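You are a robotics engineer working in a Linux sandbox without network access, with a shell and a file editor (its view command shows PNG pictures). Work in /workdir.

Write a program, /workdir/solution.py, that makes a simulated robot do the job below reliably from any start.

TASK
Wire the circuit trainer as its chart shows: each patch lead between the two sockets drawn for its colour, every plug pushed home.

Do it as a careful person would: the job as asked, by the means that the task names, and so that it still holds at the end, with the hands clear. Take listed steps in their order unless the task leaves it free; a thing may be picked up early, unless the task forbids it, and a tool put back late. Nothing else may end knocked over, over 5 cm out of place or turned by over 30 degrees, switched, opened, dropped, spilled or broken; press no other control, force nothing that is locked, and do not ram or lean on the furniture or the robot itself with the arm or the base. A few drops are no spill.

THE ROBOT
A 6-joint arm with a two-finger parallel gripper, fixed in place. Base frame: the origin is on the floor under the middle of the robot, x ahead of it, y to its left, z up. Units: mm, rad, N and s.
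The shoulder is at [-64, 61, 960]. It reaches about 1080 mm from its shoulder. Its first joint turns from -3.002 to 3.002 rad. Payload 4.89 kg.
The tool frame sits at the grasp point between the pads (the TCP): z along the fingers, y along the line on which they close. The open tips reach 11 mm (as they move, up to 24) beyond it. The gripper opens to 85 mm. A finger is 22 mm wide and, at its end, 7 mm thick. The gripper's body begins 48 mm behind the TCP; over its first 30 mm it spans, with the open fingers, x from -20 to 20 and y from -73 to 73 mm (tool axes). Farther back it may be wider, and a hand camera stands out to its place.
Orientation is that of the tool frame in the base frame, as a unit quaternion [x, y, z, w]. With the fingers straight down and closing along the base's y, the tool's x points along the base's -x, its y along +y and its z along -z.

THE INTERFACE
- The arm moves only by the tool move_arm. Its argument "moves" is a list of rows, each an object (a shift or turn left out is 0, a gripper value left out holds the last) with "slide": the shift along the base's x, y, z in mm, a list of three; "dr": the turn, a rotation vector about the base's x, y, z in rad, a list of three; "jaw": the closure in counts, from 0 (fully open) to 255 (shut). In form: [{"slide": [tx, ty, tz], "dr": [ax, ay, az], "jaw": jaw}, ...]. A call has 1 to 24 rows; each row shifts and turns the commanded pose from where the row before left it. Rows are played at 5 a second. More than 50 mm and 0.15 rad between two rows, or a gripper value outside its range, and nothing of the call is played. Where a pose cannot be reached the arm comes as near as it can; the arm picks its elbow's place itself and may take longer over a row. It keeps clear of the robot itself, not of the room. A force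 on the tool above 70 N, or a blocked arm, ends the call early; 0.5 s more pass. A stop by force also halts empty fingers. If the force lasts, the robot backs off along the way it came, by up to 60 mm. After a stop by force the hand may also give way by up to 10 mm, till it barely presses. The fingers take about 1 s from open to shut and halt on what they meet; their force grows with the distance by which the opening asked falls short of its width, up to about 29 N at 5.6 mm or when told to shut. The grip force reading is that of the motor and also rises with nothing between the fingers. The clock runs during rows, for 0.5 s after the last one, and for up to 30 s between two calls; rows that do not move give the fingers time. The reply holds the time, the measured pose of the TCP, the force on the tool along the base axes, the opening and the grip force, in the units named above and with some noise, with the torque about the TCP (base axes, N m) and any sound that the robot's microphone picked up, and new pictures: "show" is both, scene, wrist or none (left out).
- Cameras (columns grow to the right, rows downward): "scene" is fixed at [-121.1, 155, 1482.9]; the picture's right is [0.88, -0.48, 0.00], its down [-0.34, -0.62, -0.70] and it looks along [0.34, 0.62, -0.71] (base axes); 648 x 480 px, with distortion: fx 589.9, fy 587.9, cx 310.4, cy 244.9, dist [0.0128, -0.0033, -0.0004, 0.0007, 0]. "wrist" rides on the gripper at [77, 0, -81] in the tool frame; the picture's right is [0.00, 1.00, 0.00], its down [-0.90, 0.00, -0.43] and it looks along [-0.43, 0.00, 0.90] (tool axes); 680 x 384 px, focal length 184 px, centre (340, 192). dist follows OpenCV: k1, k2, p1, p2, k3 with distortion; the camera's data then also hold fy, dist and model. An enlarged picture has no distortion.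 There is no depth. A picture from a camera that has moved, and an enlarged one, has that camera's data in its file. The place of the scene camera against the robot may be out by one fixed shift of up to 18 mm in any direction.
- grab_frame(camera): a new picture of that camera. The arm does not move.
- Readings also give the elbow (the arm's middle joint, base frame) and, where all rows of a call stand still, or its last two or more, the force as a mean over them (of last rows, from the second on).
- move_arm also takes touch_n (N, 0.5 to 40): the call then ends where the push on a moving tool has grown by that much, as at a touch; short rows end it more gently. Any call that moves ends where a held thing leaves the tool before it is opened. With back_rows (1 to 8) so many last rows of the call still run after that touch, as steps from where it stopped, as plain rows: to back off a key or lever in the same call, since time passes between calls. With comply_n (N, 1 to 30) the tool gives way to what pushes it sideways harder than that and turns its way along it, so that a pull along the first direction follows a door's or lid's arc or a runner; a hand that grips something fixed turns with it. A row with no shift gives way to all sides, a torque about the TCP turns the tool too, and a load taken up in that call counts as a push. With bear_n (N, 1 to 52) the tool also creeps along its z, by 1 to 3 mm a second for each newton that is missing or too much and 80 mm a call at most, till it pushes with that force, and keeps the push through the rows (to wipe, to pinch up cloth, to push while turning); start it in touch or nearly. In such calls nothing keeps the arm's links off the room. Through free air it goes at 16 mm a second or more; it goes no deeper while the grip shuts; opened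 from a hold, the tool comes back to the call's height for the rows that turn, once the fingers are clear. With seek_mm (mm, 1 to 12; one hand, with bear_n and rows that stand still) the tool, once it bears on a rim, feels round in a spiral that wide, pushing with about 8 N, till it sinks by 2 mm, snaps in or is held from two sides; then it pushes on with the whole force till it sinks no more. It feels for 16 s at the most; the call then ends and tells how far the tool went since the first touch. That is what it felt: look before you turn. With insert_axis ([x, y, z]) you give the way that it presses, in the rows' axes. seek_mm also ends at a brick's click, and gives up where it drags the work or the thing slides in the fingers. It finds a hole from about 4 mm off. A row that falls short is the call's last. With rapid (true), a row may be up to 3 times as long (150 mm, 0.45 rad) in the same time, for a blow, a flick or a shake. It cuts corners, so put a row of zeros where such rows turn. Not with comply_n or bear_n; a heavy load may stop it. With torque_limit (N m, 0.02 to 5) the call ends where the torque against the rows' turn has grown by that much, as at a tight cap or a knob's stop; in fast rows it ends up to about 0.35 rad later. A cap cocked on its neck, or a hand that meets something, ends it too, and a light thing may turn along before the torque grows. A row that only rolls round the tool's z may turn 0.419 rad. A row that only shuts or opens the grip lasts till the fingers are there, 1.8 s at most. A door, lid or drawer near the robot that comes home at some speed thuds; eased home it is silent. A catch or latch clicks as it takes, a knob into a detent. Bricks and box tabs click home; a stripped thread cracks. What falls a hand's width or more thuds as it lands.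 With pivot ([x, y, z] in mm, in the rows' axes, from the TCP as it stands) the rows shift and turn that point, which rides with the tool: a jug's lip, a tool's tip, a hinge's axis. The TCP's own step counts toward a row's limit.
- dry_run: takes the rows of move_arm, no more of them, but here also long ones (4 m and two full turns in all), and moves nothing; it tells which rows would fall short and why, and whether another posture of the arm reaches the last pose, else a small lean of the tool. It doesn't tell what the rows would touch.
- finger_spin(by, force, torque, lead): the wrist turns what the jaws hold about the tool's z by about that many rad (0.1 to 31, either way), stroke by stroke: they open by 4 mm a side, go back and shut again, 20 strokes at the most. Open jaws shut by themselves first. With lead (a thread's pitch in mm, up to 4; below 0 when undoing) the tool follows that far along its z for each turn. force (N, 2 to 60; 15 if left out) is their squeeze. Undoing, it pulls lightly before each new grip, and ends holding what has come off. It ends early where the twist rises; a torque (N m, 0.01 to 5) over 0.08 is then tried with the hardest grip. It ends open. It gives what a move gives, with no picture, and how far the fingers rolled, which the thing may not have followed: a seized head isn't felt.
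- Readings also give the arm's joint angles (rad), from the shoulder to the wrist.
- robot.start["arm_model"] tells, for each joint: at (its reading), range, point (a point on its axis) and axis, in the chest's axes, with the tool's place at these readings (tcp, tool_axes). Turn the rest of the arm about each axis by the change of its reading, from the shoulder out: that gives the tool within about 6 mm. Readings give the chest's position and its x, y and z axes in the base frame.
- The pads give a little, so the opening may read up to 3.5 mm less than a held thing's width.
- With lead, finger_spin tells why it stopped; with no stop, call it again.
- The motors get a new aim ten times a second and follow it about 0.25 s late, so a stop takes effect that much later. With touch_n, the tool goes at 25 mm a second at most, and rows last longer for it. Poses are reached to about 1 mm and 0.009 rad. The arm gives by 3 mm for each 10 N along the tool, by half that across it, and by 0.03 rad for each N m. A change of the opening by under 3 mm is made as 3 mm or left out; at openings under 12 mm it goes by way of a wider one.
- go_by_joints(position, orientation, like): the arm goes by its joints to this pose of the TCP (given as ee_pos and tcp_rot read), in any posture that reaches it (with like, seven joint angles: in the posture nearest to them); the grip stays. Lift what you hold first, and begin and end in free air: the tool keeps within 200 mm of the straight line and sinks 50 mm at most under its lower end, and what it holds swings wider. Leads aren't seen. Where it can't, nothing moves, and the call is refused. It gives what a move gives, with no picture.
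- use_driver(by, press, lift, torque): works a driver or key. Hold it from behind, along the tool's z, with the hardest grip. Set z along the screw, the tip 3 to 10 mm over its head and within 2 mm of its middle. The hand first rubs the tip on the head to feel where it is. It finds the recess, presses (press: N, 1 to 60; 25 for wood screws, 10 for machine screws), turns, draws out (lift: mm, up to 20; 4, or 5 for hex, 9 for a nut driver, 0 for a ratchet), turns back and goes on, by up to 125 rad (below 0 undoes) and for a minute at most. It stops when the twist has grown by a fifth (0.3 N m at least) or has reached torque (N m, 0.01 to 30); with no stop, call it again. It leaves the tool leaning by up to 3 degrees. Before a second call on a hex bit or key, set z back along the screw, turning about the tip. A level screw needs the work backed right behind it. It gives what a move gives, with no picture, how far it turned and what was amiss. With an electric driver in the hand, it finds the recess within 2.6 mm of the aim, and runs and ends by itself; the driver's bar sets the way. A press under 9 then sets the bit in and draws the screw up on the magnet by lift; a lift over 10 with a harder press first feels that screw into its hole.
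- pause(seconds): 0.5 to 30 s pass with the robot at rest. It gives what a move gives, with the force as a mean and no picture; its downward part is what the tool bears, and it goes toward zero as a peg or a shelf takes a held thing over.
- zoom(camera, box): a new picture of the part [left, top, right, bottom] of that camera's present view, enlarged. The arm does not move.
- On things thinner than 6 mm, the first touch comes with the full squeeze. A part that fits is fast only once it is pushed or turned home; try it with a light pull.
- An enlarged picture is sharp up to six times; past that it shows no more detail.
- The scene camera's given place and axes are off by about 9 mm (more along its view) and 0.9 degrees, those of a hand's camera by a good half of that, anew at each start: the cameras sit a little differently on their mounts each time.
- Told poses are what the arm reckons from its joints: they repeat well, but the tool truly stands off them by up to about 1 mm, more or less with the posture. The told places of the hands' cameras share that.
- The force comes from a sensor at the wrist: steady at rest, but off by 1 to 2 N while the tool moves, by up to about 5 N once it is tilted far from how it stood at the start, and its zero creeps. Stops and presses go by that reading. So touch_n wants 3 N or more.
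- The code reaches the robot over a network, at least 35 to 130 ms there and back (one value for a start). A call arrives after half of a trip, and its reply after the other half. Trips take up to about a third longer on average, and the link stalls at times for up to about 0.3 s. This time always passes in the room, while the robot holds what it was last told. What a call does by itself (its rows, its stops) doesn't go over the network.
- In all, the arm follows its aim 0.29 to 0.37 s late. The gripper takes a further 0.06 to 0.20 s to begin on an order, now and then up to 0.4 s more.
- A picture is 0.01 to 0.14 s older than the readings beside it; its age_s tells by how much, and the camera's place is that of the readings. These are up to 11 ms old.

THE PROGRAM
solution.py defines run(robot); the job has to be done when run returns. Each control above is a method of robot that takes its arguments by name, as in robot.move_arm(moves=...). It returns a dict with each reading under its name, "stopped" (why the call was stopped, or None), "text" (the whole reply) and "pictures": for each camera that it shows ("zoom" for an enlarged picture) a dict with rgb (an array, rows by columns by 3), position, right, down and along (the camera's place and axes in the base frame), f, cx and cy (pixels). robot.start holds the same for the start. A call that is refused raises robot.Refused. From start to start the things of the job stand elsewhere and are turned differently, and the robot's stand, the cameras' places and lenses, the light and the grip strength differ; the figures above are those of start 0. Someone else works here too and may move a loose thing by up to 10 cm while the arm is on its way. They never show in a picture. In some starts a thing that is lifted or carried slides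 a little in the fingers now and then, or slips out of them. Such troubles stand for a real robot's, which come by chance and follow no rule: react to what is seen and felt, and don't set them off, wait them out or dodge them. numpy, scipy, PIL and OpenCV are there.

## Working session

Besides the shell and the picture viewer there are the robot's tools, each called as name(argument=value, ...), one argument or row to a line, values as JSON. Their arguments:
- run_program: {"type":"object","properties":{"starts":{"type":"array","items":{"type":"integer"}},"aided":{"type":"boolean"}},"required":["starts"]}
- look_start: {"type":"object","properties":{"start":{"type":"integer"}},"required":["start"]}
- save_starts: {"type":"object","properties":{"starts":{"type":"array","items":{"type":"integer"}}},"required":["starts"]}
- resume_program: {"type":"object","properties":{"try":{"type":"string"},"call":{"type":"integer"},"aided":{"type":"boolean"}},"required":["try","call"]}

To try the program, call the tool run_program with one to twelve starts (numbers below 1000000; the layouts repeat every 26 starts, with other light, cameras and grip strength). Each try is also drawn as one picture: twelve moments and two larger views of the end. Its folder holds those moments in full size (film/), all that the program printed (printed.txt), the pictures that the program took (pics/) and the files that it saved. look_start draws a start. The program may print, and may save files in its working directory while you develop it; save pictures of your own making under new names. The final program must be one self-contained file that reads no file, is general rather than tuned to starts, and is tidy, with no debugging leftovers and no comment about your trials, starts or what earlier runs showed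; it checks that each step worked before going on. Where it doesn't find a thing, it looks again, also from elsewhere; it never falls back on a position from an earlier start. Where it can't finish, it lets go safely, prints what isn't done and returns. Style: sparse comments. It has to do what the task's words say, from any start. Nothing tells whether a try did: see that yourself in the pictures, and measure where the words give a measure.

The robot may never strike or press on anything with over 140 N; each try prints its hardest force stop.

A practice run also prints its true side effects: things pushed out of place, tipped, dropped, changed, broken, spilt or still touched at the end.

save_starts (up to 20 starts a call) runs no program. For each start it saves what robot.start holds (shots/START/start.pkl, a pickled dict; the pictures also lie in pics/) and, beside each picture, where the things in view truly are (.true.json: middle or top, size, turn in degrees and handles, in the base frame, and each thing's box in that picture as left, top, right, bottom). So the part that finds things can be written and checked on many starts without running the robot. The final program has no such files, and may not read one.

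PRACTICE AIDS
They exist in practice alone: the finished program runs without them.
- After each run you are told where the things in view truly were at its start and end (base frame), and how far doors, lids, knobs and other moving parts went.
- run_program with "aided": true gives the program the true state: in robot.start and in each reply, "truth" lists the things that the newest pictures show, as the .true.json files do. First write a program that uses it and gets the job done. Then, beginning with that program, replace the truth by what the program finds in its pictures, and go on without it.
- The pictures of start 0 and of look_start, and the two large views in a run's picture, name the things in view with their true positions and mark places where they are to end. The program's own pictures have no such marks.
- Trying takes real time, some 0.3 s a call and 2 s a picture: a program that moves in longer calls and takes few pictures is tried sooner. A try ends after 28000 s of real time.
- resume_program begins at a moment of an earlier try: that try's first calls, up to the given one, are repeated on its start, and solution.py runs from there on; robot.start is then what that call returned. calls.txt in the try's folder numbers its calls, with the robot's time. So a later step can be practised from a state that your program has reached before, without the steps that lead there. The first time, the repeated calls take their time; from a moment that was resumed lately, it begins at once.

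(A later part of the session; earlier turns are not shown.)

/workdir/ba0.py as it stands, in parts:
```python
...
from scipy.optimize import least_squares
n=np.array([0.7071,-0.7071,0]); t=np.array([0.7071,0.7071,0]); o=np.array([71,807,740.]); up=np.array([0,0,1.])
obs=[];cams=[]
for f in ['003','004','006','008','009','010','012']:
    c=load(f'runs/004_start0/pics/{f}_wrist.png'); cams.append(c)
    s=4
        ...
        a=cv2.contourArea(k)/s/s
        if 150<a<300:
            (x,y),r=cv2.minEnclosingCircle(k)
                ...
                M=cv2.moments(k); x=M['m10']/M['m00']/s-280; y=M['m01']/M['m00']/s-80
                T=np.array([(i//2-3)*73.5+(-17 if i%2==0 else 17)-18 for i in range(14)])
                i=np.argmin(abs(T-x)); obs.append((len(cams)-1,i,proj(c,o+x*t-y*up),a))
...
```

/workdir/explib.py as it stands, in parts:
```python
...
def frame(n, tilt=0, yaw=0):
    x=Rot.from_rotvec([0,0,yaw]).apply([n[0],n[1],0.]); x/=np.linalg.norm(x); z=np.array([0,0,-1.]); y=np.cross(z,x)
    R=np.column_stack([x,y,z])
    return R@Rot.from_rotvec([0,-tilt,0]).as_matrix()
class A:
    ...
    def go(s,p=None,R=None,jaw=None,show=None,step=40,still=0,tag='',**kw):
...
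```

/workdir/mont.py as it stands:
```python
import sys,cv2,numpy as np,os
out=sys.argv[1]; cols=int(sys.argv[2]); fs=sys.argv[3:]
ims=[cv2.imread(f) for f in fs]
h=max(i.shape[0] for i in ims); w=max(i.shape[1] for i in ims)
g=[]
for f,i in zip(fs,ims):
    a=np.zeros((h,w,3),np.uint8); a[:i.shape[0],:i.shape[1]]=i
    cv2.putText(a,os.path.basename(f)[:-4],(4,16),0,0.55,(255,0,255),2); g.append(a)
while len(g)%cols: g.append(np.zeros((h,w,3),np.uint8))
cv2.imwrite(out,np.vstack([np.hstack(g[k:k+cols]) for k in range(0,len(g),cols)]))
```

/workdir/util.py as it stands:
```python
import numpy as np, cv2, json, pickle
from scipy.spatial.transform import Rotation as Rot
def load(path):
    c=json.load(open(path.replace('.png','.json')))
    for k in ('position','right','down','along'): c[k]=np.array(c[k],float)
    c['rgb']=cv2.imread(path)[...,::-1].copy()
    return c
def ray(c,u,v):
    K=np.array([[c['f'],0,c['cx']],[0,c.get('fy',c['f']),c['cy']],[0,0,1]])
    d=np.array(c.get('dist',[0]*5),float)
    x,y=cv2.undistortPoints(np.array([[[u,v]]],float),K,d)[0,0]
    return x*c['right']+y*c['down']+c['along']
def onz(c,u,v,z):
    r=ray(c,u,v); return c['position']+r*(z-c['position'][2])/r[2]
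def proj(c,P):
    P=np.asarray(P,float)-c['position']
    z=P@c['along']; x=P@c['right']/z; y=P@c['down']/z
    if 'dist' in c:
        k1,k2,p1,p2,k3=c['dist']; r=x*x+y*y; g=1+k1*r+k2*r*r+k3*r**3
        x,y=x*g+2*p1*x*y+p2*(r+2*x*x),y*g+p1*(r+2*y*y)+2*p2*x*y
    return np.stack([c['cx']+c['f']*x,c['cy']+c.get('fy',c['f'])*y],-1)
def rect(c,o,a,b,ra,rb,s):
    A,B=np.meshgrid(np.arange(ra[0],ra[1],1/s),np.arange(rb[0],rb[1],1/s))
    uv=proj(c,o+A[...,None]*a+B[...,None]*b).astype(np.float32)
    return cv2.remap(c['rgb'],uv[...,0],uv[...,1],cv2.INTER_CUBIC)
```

View /workdir/view/a.png

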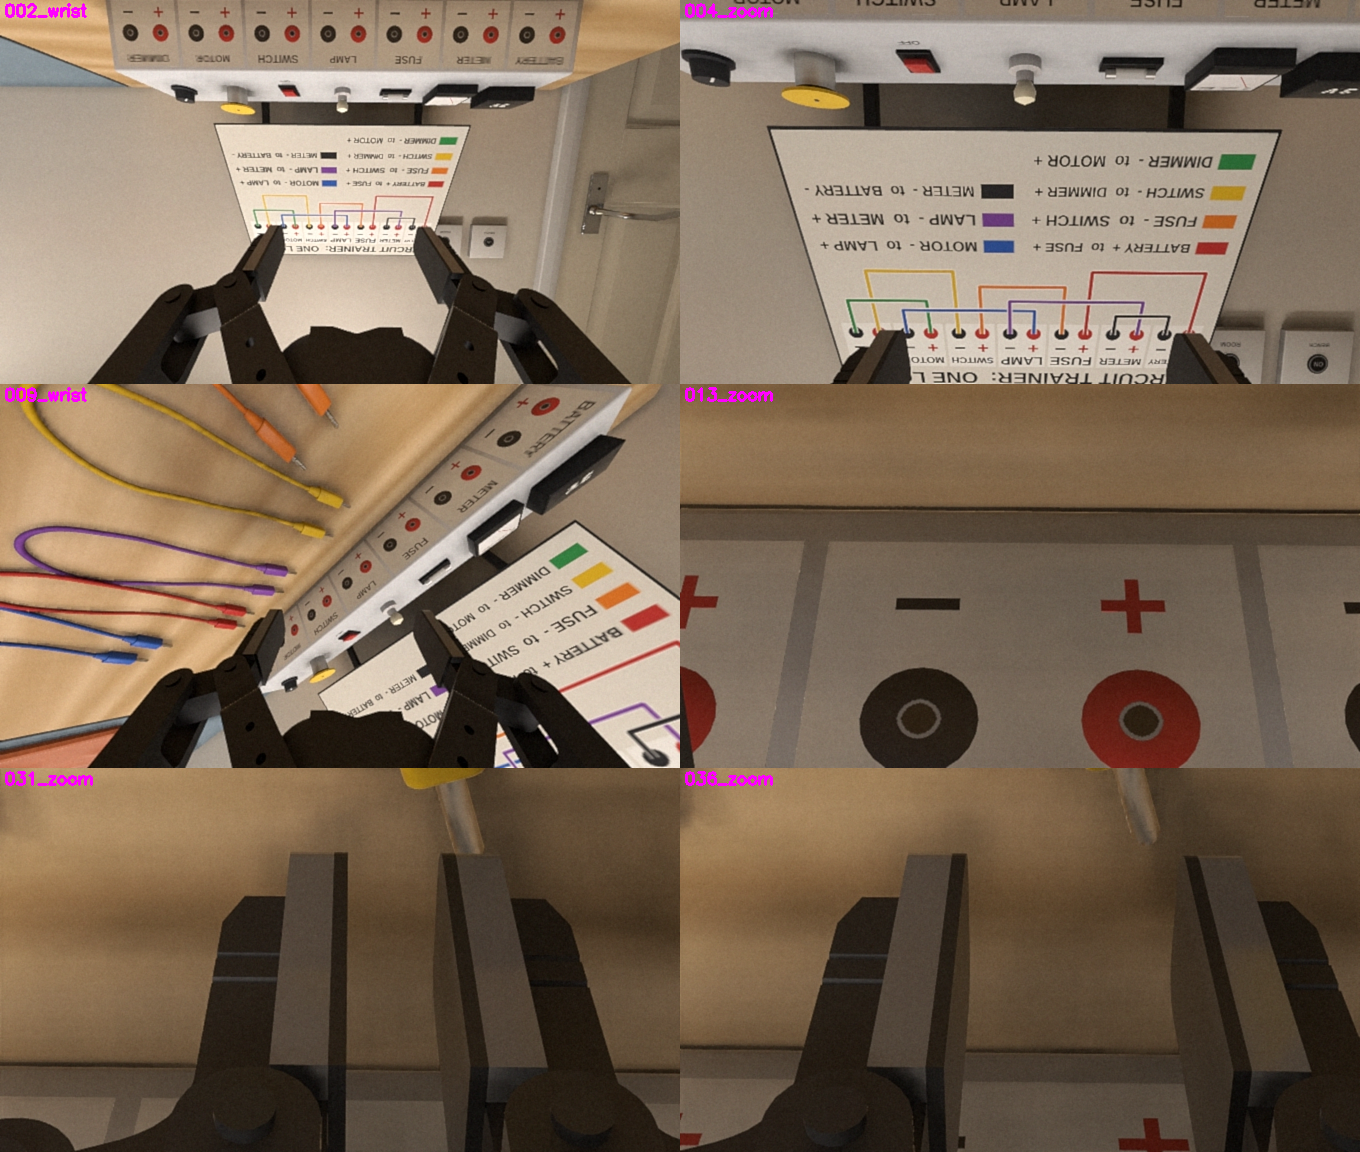

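```bash
cd /workdir; sed -e "s/\['003','004','006','008','009','010','012'\]/['001','002','005','006','007','009','010','012']/; s/004_start0/005_start0/; s/o=np.array(\[71,807,740.\])/o=np.array([67,789,740.])/; s/\*73.5+(-17 if i%2==0 else 17)-18/*70+(-16 if i%2==0 else 16)/; s/150<a<300/130<a<300/" ba0.py > ba1.py; python3 ba1.py; ls runs/005_start0/pics/*wrist.png; for f in 001 002 005 006 007 009 010 012; do cat runs/005_start0/pics/${f}_wrist.json; echo; done
```

```text
97 15.468571715529153
[ 7.080250e+01  7.915254e+02  7.805687e+02  7.864000e-01  6.995020e+01
  3.196850e+01 -5.075400e+00  9.553000e-01 -3.640600e+00  5.000000e-04
 -6.600000e-03 -8.400000e-03] 0.1471020882346509 [0.1105 0.1038 0.1414 0.0007 0.0438 0.0782 0.1922 0.1502 0.1498 0.0006
 0.0007 0.0004]
runs/005_start0/pics/000_wrist.png
runs/005_start0/pics/001_wrist.png
runs/005_start0/pics/002_wrist.png
runs/005_start0/pics/005_wrist.png
runs/005_start0/pics/006_wrist.png
runs/005_start0/pics/007_wrist.png
runs/005_start0/pics/009_wrist.png
runs/005_start0/pics/010_wrist.png
runs/005_start0/pics/012_wrist.png
{"position": [252.1, 603.4, 1001.6], "right": [-0.7083, -0.7059, 0.0044], "down": [-0.2223, 0.2291, 0.9476], "along": [-0.6699, 0.6703, -0.3192], "f": 184.3, "cx": 340.0, "cy": 192.0, "age_s": 0.035}
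{"position": [217.1, 639.8, 922.2], "right": [-0.7033, -0.7109, -0.001], "down": [0.0886, -0.0891, 0.9921], "along": [-0.7054, 0.6976, 0.1256], "f": 184.3, "cx": 340.0, "cy": 192.0, "age_s": 0.049}
{"position": [210.0, 646.5, 882.4], "right": [-0.7052, -0.709, 0.0015], "down": [-0.2897, 0.29, 0.9122], "along": [-0.6471, 0.6428, -0.4099], "f": 184.3, "cx": 340.0, "cy": 192.0, "age_s": 0.033}
{"position": [55.8, 531.8, 893.2], "right": [-0.9959, -0.0901, 0.002], "down": [-0.043, 0.4952, 0.8677], "along": [-0.0792, 0.8641, -0.497], "f": 184.3, "cx": 340.0, "cy": 192.0, "age_s": 0.043}
{"position": [323.7, 801.3, 894.3], "right": [-0.0829, -0.9965, 0.0008], "down": [-0.5028, 0.0425, 0.8634], "along": [-0.8604, 0.0711, -0.5047], "f": 184.3, "cx": 340.0, "cy": 192.0, "age_s": 0.02}
{"position": [154.9, 622.3, 906.9], "right": [-0.911, -0.072, 0.4063], "down": [0.2644, 0.6542, 0.7086], "along": [-0.3167, 0.753, -0.5768], "f": 184.3, "cx": 340.0, "cy": 192.0, "age_s": 0.029}
{"position": [232.6, 700.3, 907.0], "right": [-0.0755, -0.9115, -0.4043], "down": [-0.6552, -0.2603, 0.7092], "along": [-0.7517, 0.3185, -0.5775], "f": 184.3, "cx": 340.0, "cy": 192.0, "age_s": 0.039}
{"position": [167.4, 688.2, 854.5], "right": [-0.7066, -0.7077, 0.0006], "down": [-0.4687, 0.4686, 0.7488], "along": [-0.5302, 0.5288, -0.6628], "f": 184.3, "cx": 340.0, "cy": 192.0, "age_s": 0.051}
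```

```bash
cd /workdir; cat >> util.py <<'EOF'
def fix(c,m):
    c=dict(c); A=np.column_stack([c['right'],c['down'],c['along']])
    c['position']=c['position']+A@m[:3]; B=A@Rot.from_rotvec(m[3:]).as_matrix()
    c['right'],c['down'],c['along']=B.T
    return c
EOF
python3 -c "
from util import *
m=np.array([-5.075,0.955,-3.64,0.0005,-0.0066,-0.0084])
L=[]
for f,p,yaw in [('004_start0/pics/005_zoom',(132,665),45),('004_start0/pics/011_zoom',(132,665),45),('004_start0/pics/007_zoom',(108,743),62)]:
  c=fix(load('runs/'+f+'.png'),m); a=np.radians(yaw+90); d=np.array([np.cos(a),np.sin(a),0]); e=np.array([d[1],-d[0],0])
  row=[]
  for z in (751,745.5):
    im=rect(c,np.array([*p,z]),d,e,(-40,30),(-12,12),10).copy()
    for k in range(-40,30,5): cv2.line(im,((k+40)*10,0),((k+40)*10,20 if k%10 else 40),(255,255,255) if k else (255,0,0),1)
    for k in (-5.5,0,5.5): cv2.line(im,(0,int(120+k*10)),(700,int(120+k*10)),(0,255,255),1)
    row.append(im)
  L.append(np.hstack(row))
cv2.imwrite('view/a.png',np.vstack(L)[...,::-1])
"
```

```text
(no output)
```

View /workdir/view/a.png

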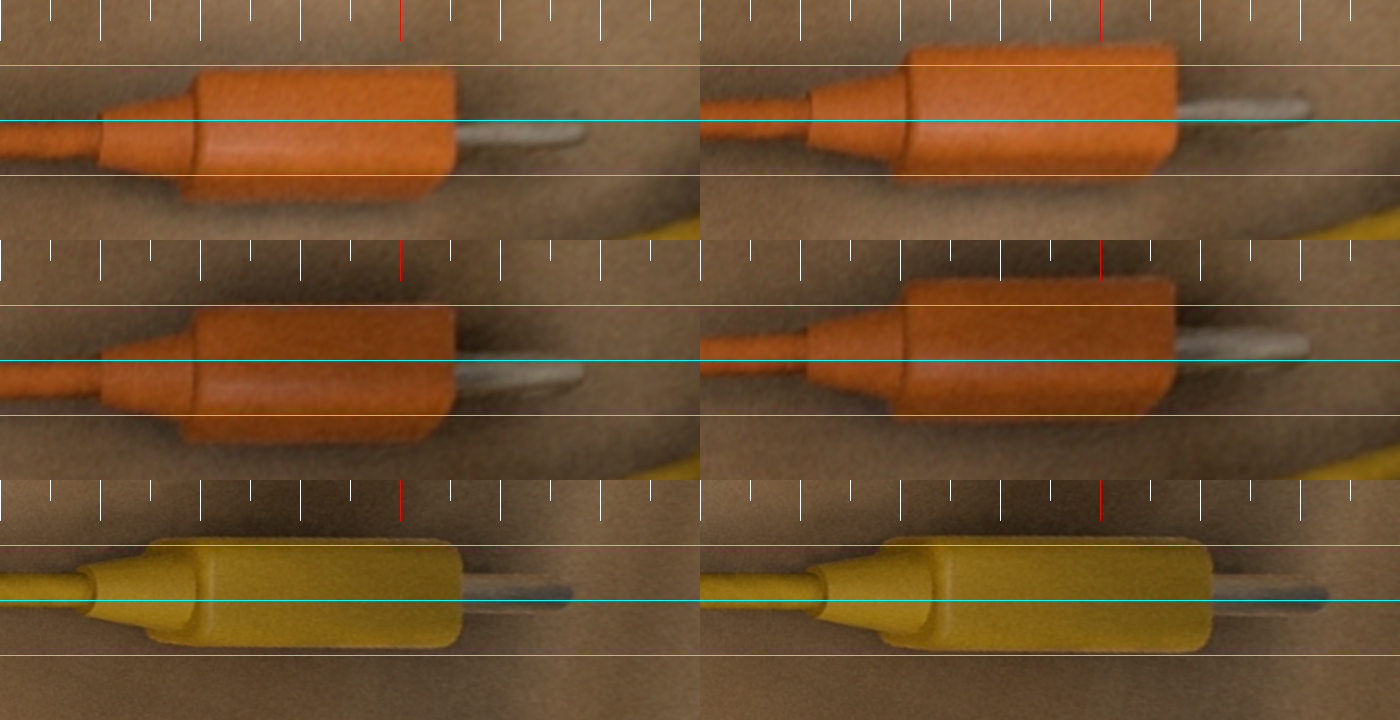

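```bash
cd /workdir; cat explib.py > solution.py; cat >> solution.py <<'EOF'
yaw=0.7864
t=np.array([np.cos(yaw),np.sin(yaw),0]); n=np.array([t[1],-t[0],0]); O=np.array([70.8,791.5,780.6])
def sock(i): return O+t*((i//2-3)*70+(i%2-0.5)*32)
def plugs(r,col):
    return [q for q in r['truth'] if q['name']==col+' patch plug']
def pick(a,c,yw):
    d=np.array([np.cos(np.radians(yw+90)),np.sin(np.radians(yw+90)),0])
    g=np.array([c[0],c[1],740.])-d*9.5
    a.go(g+up*90,frame(-d),jaw=180,tag='above')
    a.go(g+up*32,tag='near')
    a.go(g+up*20,step=2,touch_n=3,tag='touch')
    a.go(a.p+up*1.3,tag='off')
    a.go(jaw=255,still=2,tag='shut')
    dz=a.r['ee_pos'][2]-745.5
    a.robot.zoom(camera='wrist',box=[283,200,397,264])
    a.go(a.p+up*50,tag='lift',step=15)
    a.robot.zoom(camera='wrist',box=[283,200,397,264])
    return dz
def run(robot):
    a=A(robot)
    a.go(O+n*200+up*200,frame(n),show='wrist')
    print(a.r['truth'] if not isinstance(a.r['truth'],dict) else a.r['truth'].keys())
    dz=pick(a,(105,638),45)
    s=sock(5)
    a.go(s+n*50+up*(dz+10),frame(n),step=20,tag='front')
    a.go(s+n*34+up*dz,step=5,tag='pre',show='both')
    robot.zoom(camera='wrist',box=[283,200,397,264])
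    for k in range(22):
        a.go(a.p-n*1,still=2,tag=f'push {np.dot(np.array(a.r["ee_pos"])-s,n):.1f}')
        if np.dot(a.r['force'],n)>30: break
    robot.zoom(camera='wrist',box=[283,200,397,264])
    a.go(jaw=195,still=2,tag='open')
    a.go(a.p+up*50+n*10,step=15,show='both')
    robot.zoom(camera='wrist',box=[255,120,425,216])
    dz=pick(a,(132,665),45)
    s=sock(8)
    a.go(s+n*50+up*(dz+10),frame(n),step=20,tag='front')
    a.go(s+n*34+up*(dz+2)+t*2,step=5,tag='pre',show='both')
    a.go(a.p-n*10,step=1,touch_n=3,tag='touch')
    robot.zoom(camera='wrist',box=[283,200,397,264])
    a.go(still=24,bear_n=25,seek_mm=5,insert_axis=(-n).tolist(),tag='seek')
    print(np.dot(np.array(a.r["ee_pos"])-s,n))
    robot.zoom(camera='wrist',box=[283,200,397,264])
    a.go(jaw=195,still=2,tag='open')
    a.go(a.p+up*50+n*10,step=15,show='both')
    robot.zoom(camera='wrist',box=[255,120,425,216])
    a.go(O+n*120+up*200,frame(n),show='both')
EOF
```

```text
(no output)
```

run_program(
  starts=[0],
  aided=true,
)

```text
start 0: the program ran to its end; ended at 105 s after 57 calls; force stops 0; side effects: none; picture: runs/006_start0/film.png
truly, at the start (base frame, mm): red patch lead middle [300.0, 781.0, 744.0]; red patch plug middle [218.0, 845.0, 745.0], turned 42.0 degrees; red patch plug middle [237.0, 869.0, 745.0], turned 40.0 degrees; orange patch lead middle [193.0, 578.0, 742.0]; orange patch plug middle [105.0, 638.0, 745.0], turned 45.0 degrees; orange patch plug middle [132.0, 665.0, 745.0], turned 45.0 degrees; yellow patch lead middle [190.0, 676.0, 742.0]; yellow patch plug middle [90.0, 709.0, 745.0], turned 62.0 degrees; yellow patch plug middle [108.0, 743.0, 745.0], turned 62.0 degrees; green patch lead middle [127.0, 503.0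, 742.0]; green patch plug middle [21.0, 509.0, 745.0], turned 76.0 degrees; green patch plug middle [30.0, 546.0, 745.0], turned 76.0 degrees; blue patch lead middle [379.0, 772.0, 742.0]; blue patch plug middle [319.0, 859.0, 745.0], turned 24.0 degrees; blue patch plug middle [353.0, 874.0, 745.0], turned 24.0 degrees; purple patch lead middle [254.0, 749.0, 742.0]
truly, at the end (base frame, mm): red patch lead middle [300.0, 781.0, 744.0]; red patch plug middle [218.0, 845.0, 745.0], turned 42.0 degrees; red patch plug middle [237.0, 869.0, 745.0], turned 40.0 degrees; orange patch lead middle [106.0, 634.0, 753.0]; orange patch plug middle [36.0, 750.0, 780.0], turned 45.0 degrees; orange patch plug middle [122.0, 686.0, 745.0], turned 42.0 degrees; yellow patch lead middle [191.0, 678.0, 742.0]; yellow patch plug middle [90.0, 711.0, 745.0], turned 65.0 degrees; yellow patch plug middle [108.0, 743.0, 745.0], turned 62.0 degrees; green patch lead middle [127.0, 503.0, 742.0]; green patch plug middle [21.0, 509.0, 745.0], turned 76.0 degrees; green patch plug middle [30.0, 546.0, 745.0], turned 76.0 degrees; blue patch lead middle [379.0, 772.0, 742.0]; blue patch plug middle [319.0, 859.0, 745.0], turned 24.0 degrees; blue patch plug middle [353.0, 874.0, 745.0], turned 24.0 degrees; purple patch lead middle [254.0, 749.0, 742.0]
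] err [ 2.9 -2.5 -0.2] [-0.004 -0.009 -0.003] F [0.5, -0.4, -0.4] T [0.05, 0.05, 0.0] w 20.1 0.0 None ['mean force: [0.7, -0.43, -0.45]']
 49.5 [48.1, 737.0, 850.5] err [-0.1 -0.7  0. ] [ 0.001 -0.003 -0.001] F [-0.3, 0.1, -0.2] T [-0.04, -0.06, 0.0] w 20.1 0.0 None []
above 51.1 [138.3, 657.5, 830.1] err [-0.4 -0.8  0.1] [ 0.002 -0.001 -0.   ] F [-0.7, 0.7, -0.3] T [-0.11, -0.12, 0.01] w 24.8 0.1 None []
near 52.2 [138.8, 658.1, 774.2] err [ 0.1 -0.2  2.2] [ 0.003 -0.003 -0.   ] F [0.9, 0.1, 5.3] T [0.04, 0.03, 0.01] w 25.1 0.5 None []
touch 53.3 [139.0, 658.3, 774.3] err [ 0.3  0.  14.3] [ 0.003 -0.003 -0.   ] F [0.1, 0.2, 2.9] T [0.05, 0.01, 0.01] w 25.1 0.2 stopped in row 3: the force on the tool changed by as much as was asked; the commanded pose now lies on the row's line, as far along as the tool got ["stopped in row 3: the force on the tool changed by as much as was asked; the commanded pose now lies on the row's line, as far along as the tool got"]
off 54.2 [138.5, 657.4, 775.2] err [-0.5 -0.9 -0.4] [-0.004  0.002 -0.   ] F [0.1, 0.2, 0.0] T [-0.06, 0.01, 0.0] w 24.8 0.0 None []
shut 55.9 [138.5, 657.4, 775.3] err [-0.5 -0.9 -0.3] [-0.004  0.002 -0.   ] F [0.0, 0.2, -0.3] T [-0.04, 0.0, 0.0] w 0.0 23.3 None ['mean force: [0.06, 0.15, -0.01]']
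lift 57.5 [138.3, 657.1, 825.2] err [-0.7 -1.2 -0.4] [-0.004  0.002 -0.   ] F [-0.2, 0.1, -1.1] T [-0.02, -0.04, -0.01] w 0.0 22.8 None []
front 59.7 [144.0, 793.5, 820.1] err [-0.3 -0.9 -0.3] [-0.001 -0.002 -0.001] F [-0.2, 0.0, -0.4] T [0.0, -0.03, 0.02] w 0.0 23.0 None []
pre 61.2 [133.8, 806.1, 812.2] err [-0.6 -1.  -0.2] [-0.001 -0.002 -0.001] F [-0.1, -0.1, 0.4] T [0.02, -0.01, 0.0] w 0.0 23.4 None []
touch 63.9 [126.4, 813.0, 812.1] err [-0.9 -1.2 -0.3] [-0.001 -0.002 -0.001] F [0.1, 0.2, -0.2] T [-0.05, 0.0, 0.0] w 0.0 22.7 None []
seek 99.4 [110.5, 816.6, 818.1] err [-16.8   2.4   5.7] [-0.003 -0.003 -0.004] F [3.9, -6.1, -2.9] T [0.02, -0.07, 0.03] w 0.0 23.6 None ['mean force: [5.62, -5.59, 0.08]', 'the tool went since the first touch: [-2.7, -2.7, 4.3]']
10.369658490291346
open 101.6 [110.6, 816.6, 818.2] err [0.1 0.  0.1] [-0.001 -0.002  0.001] F [-0.2, -0.2, -0.3] T [0.01, -0.04, -0.01] w 20.1 0.0 None ['mean force: [-0.08, -0.37, -0.15]']
 103.1 [116.4, 812.0, 870.3] err [-1.2  2.5  2.2] [-0.     0.     0.003] F [0.0, -0.1, -0.3] T [0.0, 0.0, 0.01] w 20.1 0.0 None []
 104.9 [154.9, 708.7, 982.6] err [-0.8  2.   2. ] [0.003 0.003 0.007] F [0.4, 0.0, -0.3] T [-0.02, 0.05, 0.0] w 20.1 0.0 None []
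```

```bash
cd /workdir; sed -n '1p;3,34p' runs/006_start0/printed.txt | cut -c1-170; cd runs/006_start0/pics; ls *.png | tr '\n' ' '; python3 /workdir/mont.py /workdir/view/a.png 2 $(ls *zoom.png | head -5) $(ls *wrist.png | tail -1)
```

```text
 4.5 [213.1, 649.4, 980.0] err [ 0.7 -0.8 -0.6] [-0.004  0.006  0.   ] F [-0.6, -0.4, 0.4] T [0.05, -0.1, 0.01] w 85.1 0.0 None []
above 6.2 [113.1, 630.1, 830.0] err [ 1.4 -1.2  0. ] [-0.     0.004 -0.   ] F [0.0, 0.6, -0.2] T [-0.09, 0.01, 0.01] w 24.8 0.2 None []
near 7.3 [113.1, 630.3, 772.5] err [ 1.4 -1.   0.5] [-0.002  0.005  0.001] F [0.0, -0.1, 0.1] T [0.01, -0.01, 0.01] w 24.8 0.1 None []
touch 9.2 [113.4, 630.6, 764.3] err [ 1.7 -0.7  4.3] [-0.     0.004  0.001] F [0.2, 0.2, 1.0] T [-0.05, 0.02, 0.02] w 24.8 0.1 stopped in row 6: the force on the tool cha
off 10.1 [113.1, 630.9, 765.3] err [-0.3  0.3 -0.3] [0. 0. 0.] F [0.1, 0.0, 0.4] T [-0.01, 0.0, 0.02] w 24.8 0.0 None []
shut 11.8 [112.6, 630.0, 765.4] err [-0.8 -0.6 -0.2] [0. 0. 0.] F [0.1, 0.6, 0.5] T [-0.09, 0.0, 0.02] w 10.9 28.4 None ['mean force: [0.15, 0.41, 0.34]']
lift 13.4 [112.8, 629.7, 815.2] err [-0.6 -0.9 -0.4] [-0.    -0.    -0.002] F [-0.2, 0.1, 0.0] T [-0.03, -0.03, 0.01] w 10.9 28.9 None []
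front 15.2 [67.3, 718.1, 810.6] err [-0.7  0.1  0.1] [ 0.001 -0.003 -0.001] F [0.5, 0.5, -0.4] T [-0.08, 0.06, 0.01] w 10.9 29.0 None []
pre 16.7 [56.1, 729.3, 800.6] err [-0.6  0.   0.1] [ 0.001 -0.003 -0.001] F [0.2, -0.3, -0.2] T [0.02, 0.02, 0.01] w 10.9 28.5 None []
push 33.5 18.1 [55.3, 729.7, 800.3] err [-0.7 -0.3 -0.2] [ 0.001 -0.003 -0.001] F [0.2, -0.3, -0.2] T [0.02, 0.02, 0.0] w 10.9 28.7 None ['mean force: [0.27, -0.21, -0.05
push 32.7 19.4 [54.2, 730.4, 800.4] err [-1.1 -0.3 -0.1] [ 0.001 -0.003 -0.001] F [0.3, -0.3, 0.1] T [0.02, 0.04, 0.01] w 10.9 28.9 None ['mean force: [0.27, -0.21, -0.02
push 31.4 20.7 [53.4, 730.8, 800.5] err [-1.2 -0.6  0. ] [ 0.001 -0.003 -0.001] F [0.6, 0.4, -0.2] T [-0.07, 0.07, 0.0] w 10.9 28.6 None ['mean force: [0.56, 0.17, -0.22]
push 30.6 22.0 [53.3, 732.1, 800.2] err [-0.6  0.  -0.3] [ 0.001 -0.003 -0.001] F [1.3, 0.4, -0.1] T [-0.08, 0.07, 0.0] w 10.9 28.9 None ['mean force: [0.99, 0.25, -0.04]
push 29.6 23.3 [53.1, 732.5, 800.1] err [-0.1 -0.3 -0.4] [ 0.    -0.004 -0.001] F [3.2, 0.3, -0.3] T [-0.1, 0.04, -0.04] w 10.9 28.9 None ['mean force: [2.92, 0.17, -0.09
push 29.1 24.6 [53.0, 733.0, 800.0] err [ 0.5 -0.5 -0.5] [ 0.    -0.004 -0.001] F [3.3, 0.1, 0.1] T [-0.08, 0.0, -0.04] w 10.9 28.5 None ['mean force: [3.39, 0.11, -0.1]'
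push 28.7 25.9 [52.3, 733.8, 800.0] err [ 0.5 -0.4 -0.5] [ 0.    -0.004 -0.001] F [3.9, -0.4, 0.2] T [-0.05, -0.01, -0.05] w 10.9 28.7 None ['mean force: [3.93, -0.43, 0.
push 27.7 27.3 [51.7, 734.4, 800.0] err [ 0.6 -0.5 -0.5] [ 0.    -0.004 -0.001] F [4.0, -1.6, 0.3] T [0.01, 0.02, -0.04] w 10.9 29.6 None ['mean force: [4.09, -1.52, 0.39
push 26.8 28.6 [51.3, 734.8, 800.0] err [ 1.  -0.8 -0.5] [-0.002 -0.006 -0.003] F [4.6, -2.6, 0.5] T [-0.02, 0.02, -0.03] w 10.9 28.3 None ['mean force: [4.51, -2.54, 0.5
push 26.3 29.9 [51.1, 735.3, 799.8] err [ 1.5 -1.  -0.7] [-0.002 -0.006 -0.003] F [4.9, -3.1, 0.7] T [-0.04, 0.01, -0.03] w 10.9 29.3 None ['mean force: [4.84, -3.18, 0.7
push 25.8 31.2 [49.6, 736.7, 800.0] err [ 0.7 -0.3 -0.5] [ 0.    -0.004 -0.003] F [3.2, -0.4, 0.1] T [0.04, -0.06, -0.06] w 10.9 28.5 None ['mean force: [3.09, -0.27, 0.1
push 23.7 32.5 [48.8, 737.6, 800.1] err [ 0.6 -0.1 -0.4] [-0.002 -0.006 -0.003] F [3.2, -1.1, -1.8] T [0.02, -0.14, -0.05] w 10.9 29.1 None ['mean force: [3.17, -0.84, -1
push 22.5 33.8 [48.5, 738.0, 800.0] err [ 1.  -0.4 -0.5] [-0.002 -0.004 -0.003] F [3.9, -2.5, 0.2] T [0.02, -0.11, -0.04] w 10.9 28.6 None ['mean force: [3.84, -2.41, 0.1
push 22.0 35.1 [48.3, 738.1, 800.0] err [ 1.5 -1.1 -0.5] [-0.002 -0.006 -0.003] F [4.5, -3.3, 0.6] T [0.02, -0.1, -0.03] w 10.9 29.3 None ['mean force: [4.37, -3.25, 0.53
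push 21.8 36.4 [47.8, 738.4, 799.9] err [ 1.7 -1.5 -0.6] [-0.003 -0.007 -0.004] F [5.8, -4.4, 0.7] T [-0.01, -0.18, -0.04] w 10.9 28.7 None ['mean force: [5.9, -4.39, 0.6
push 21.2 37.7 [47.4, 738.8, 799.9] err [ 2.  -1.8 -0.6] [-0.004 -0.009 -0.004] F [7.1, -5.5, 0.6] T [-0.02, -0.18, -0.05] w 10.9 28.3 None ['mean force: [7.4, -5.65, 0.7
push 20.7 39.0 [47.0, 739.2, 800.4] err [ 2.3 -2.1 -0.1] [-0.004 -0.009 -0.004] F [8.5, -6.5, 0.8] T [-0.07, -0.22, -0.05] w 10.9 29.1 None ['mean force: [8.44, -6.68, 0.
push 20.1 40.3 [46.6, 739.6, 800.4] err [ 2.6 -2.4 -0.1] [-0.006 -0.01  -0.004] F [10.3, -7.7, 0.4] T [-0.1, -0.26, -0.07] w 10.9 28.3 None ['mean force: [10.25, -7.76, 0
push 19.5 41.6 [44.7, 741.6, 800.1] err [ 1.4 -1.1 -0.4] [-0.003 -0.007 -0.001] F [5.8, -4.4, -0.6] T [-0.05, -0.1, -0.02] w 10.9 28.7 None ['mean force: [6.76, -5.74, -0
push 16.8 43.0 [44.1, 742.2, 800.2] err [ 1.5 -1.2 -0.3] [-0.003 -0.007 -0.001] F [6.6, -4.1, -0.5] T [-0.04, -0.07, -0.03] w 10.9 28.5 None ['mean force: [6.55, -4.28, -
push 15.9 44.3 [44.0, 742.3, 800.2] err [ 2.1 -1.8 -0.3] [-0.004 -0.009 -0.001] F [8.1, -6.0, 0.0] T [-0.05, -0.08, -0.01] w 10.9 28.8 None ['mean force: [8.02, -6.02, -0
push 15.8 45.6 [44.0, 742.3, 800.2] err [ 2.9 -2.5 -0.3] [-0.004 -0.009 -0.003] F [10.4, -8.0, 0.3] T [-0.04, -0.1, -0.01] w 10.9 28.8 None ['mean force: [10.23, -7.76, 0
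open 48.0 [44.0, 742.3, 800.3] err [ 2.9 -2.5 -0.2] [-0.004 -0.009 -0.003] F [0.5, -0.4, -0.4] T [0.05, 0.05, 0.0] w 20.1 0.0 None ['mean force: [0.7, -0.43, -0.45]']
 49.5 [48.1, 737.0, 850.5] err [-0.1 -0.7  0. ] [ 0.001 -0.003 -0.001] F [-0.3, 0.1, -0.2] T [-0.04, -0.06, 0.0] w 20.1 0.0 None []
000_scene.png 000_wrist.png 001_wrist.png 009_zoom.png 011_zoom.png 013_scene.png 013_wrist.png 014_zoom.png 042_zoom.png 045_scene.png 045_wrist.png 046_zoom.png 053_zoom.png 055_zoom.png 057_scene.png 057_wrist.png 059_zoom.png 064_zoom.png 066_scene.png 066_wrist.png 067_zoom.png 068_scene.png 068_wrist.png 
```

View /workdir/view/a.png

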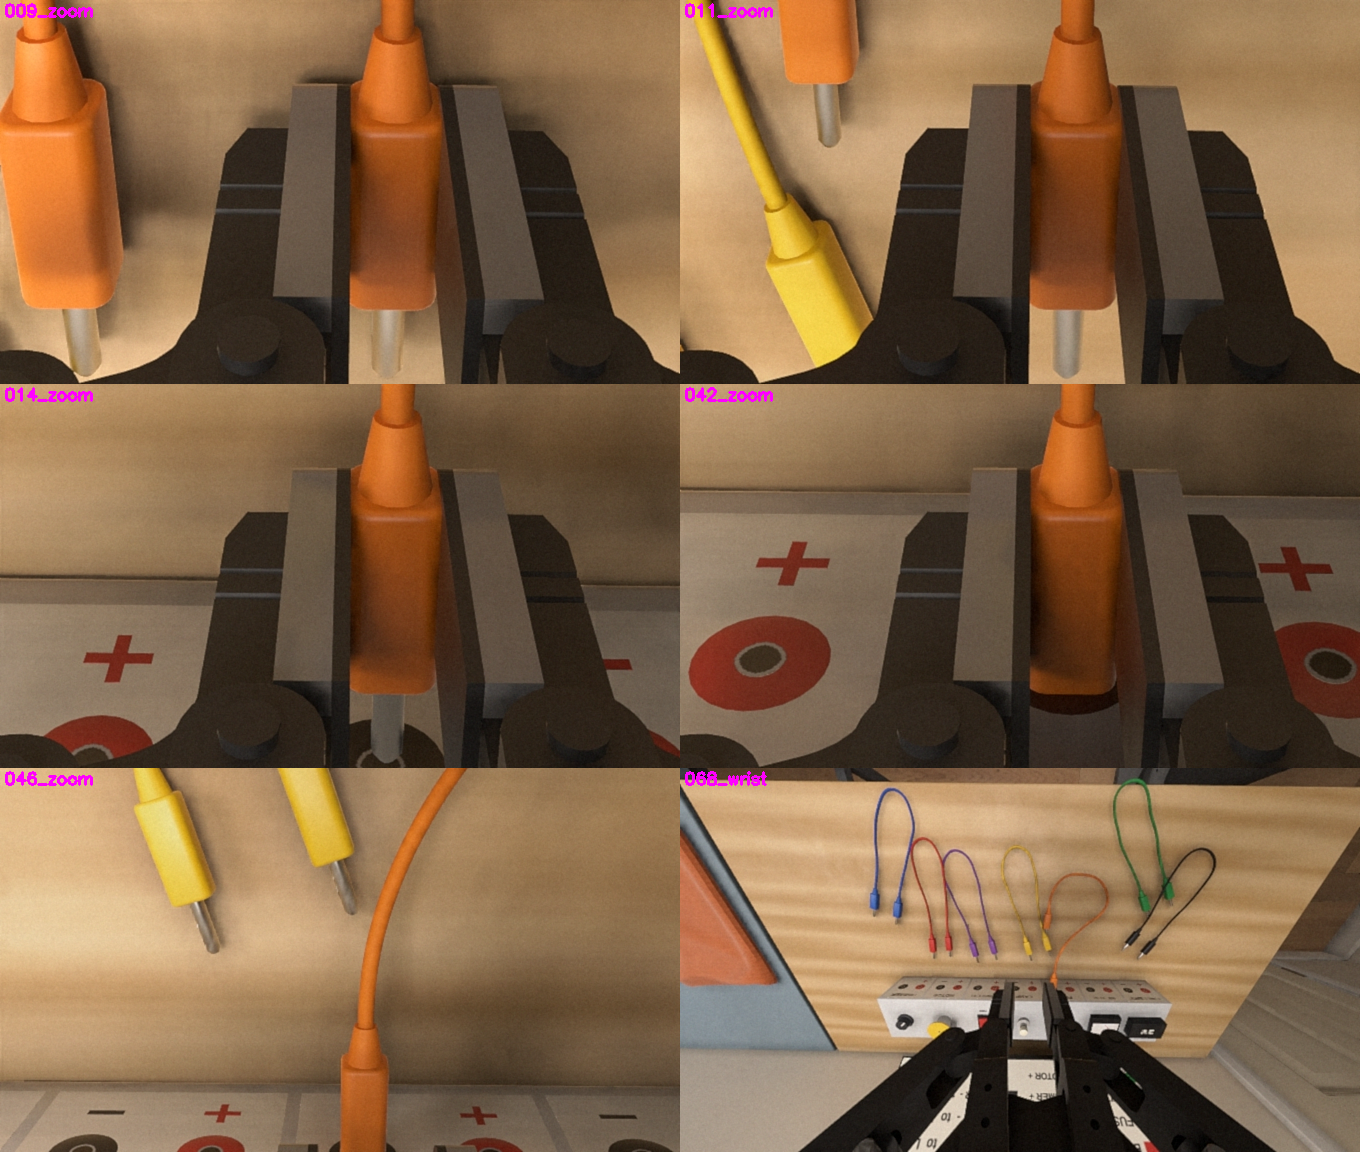

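```bash
cd /workdir; python3 -c "
from util import *
m=np.array([-5.075,0.955,-3.64,0.0005,-0.0066,-0.0084])
yaw=0.7864
t=np.array([np.cos(yaw),np.sin(yaw),0]); n=np.array([t[1],-t[0],0]); O=np.array([70.8,791.5,780.6]); up=np.array([0,0,1.])
L=[]
for c in (fix(load('runs/006_start0/pics/068_wrist.png'),m),load('shots/0/pics/000_scene.png')):
    im=rect(c,O+up*31,t,n,(-280,280),(-120,30),2.5).copy()
    for k in range(-280,280,35): cv2.line(im,(int((k+280)*2.5),0),(int((k+280)*2.5),20),(255,0,0),1)
    for k in range(-120,30,10): cv2.line(im,(0,int((k+120)*2.5)),(20 if k else 1400,int((k+120)*2.5)),(255,0,0),1)
    L.append(im)
c=fix(load('runs/004_start0/pics/002_wrist.png'),m)
im=rect(c,O-up*40.6,t,n,(-700,700),(-200,400),1).copy()
for k in range(-700,700,100): cv2.line(im,(k+700,0),(k+700,20),(255,0,0),1)
for k in range(-200,400,50): cv2.line(im,(0,k+200),(20 if k else 1400,k+200),(255,0,0),1)
L.append(im)
cv2.imwrite('view/a.png',np.vstack(L)[...,::-1])
"
```

```text
(no output)
```

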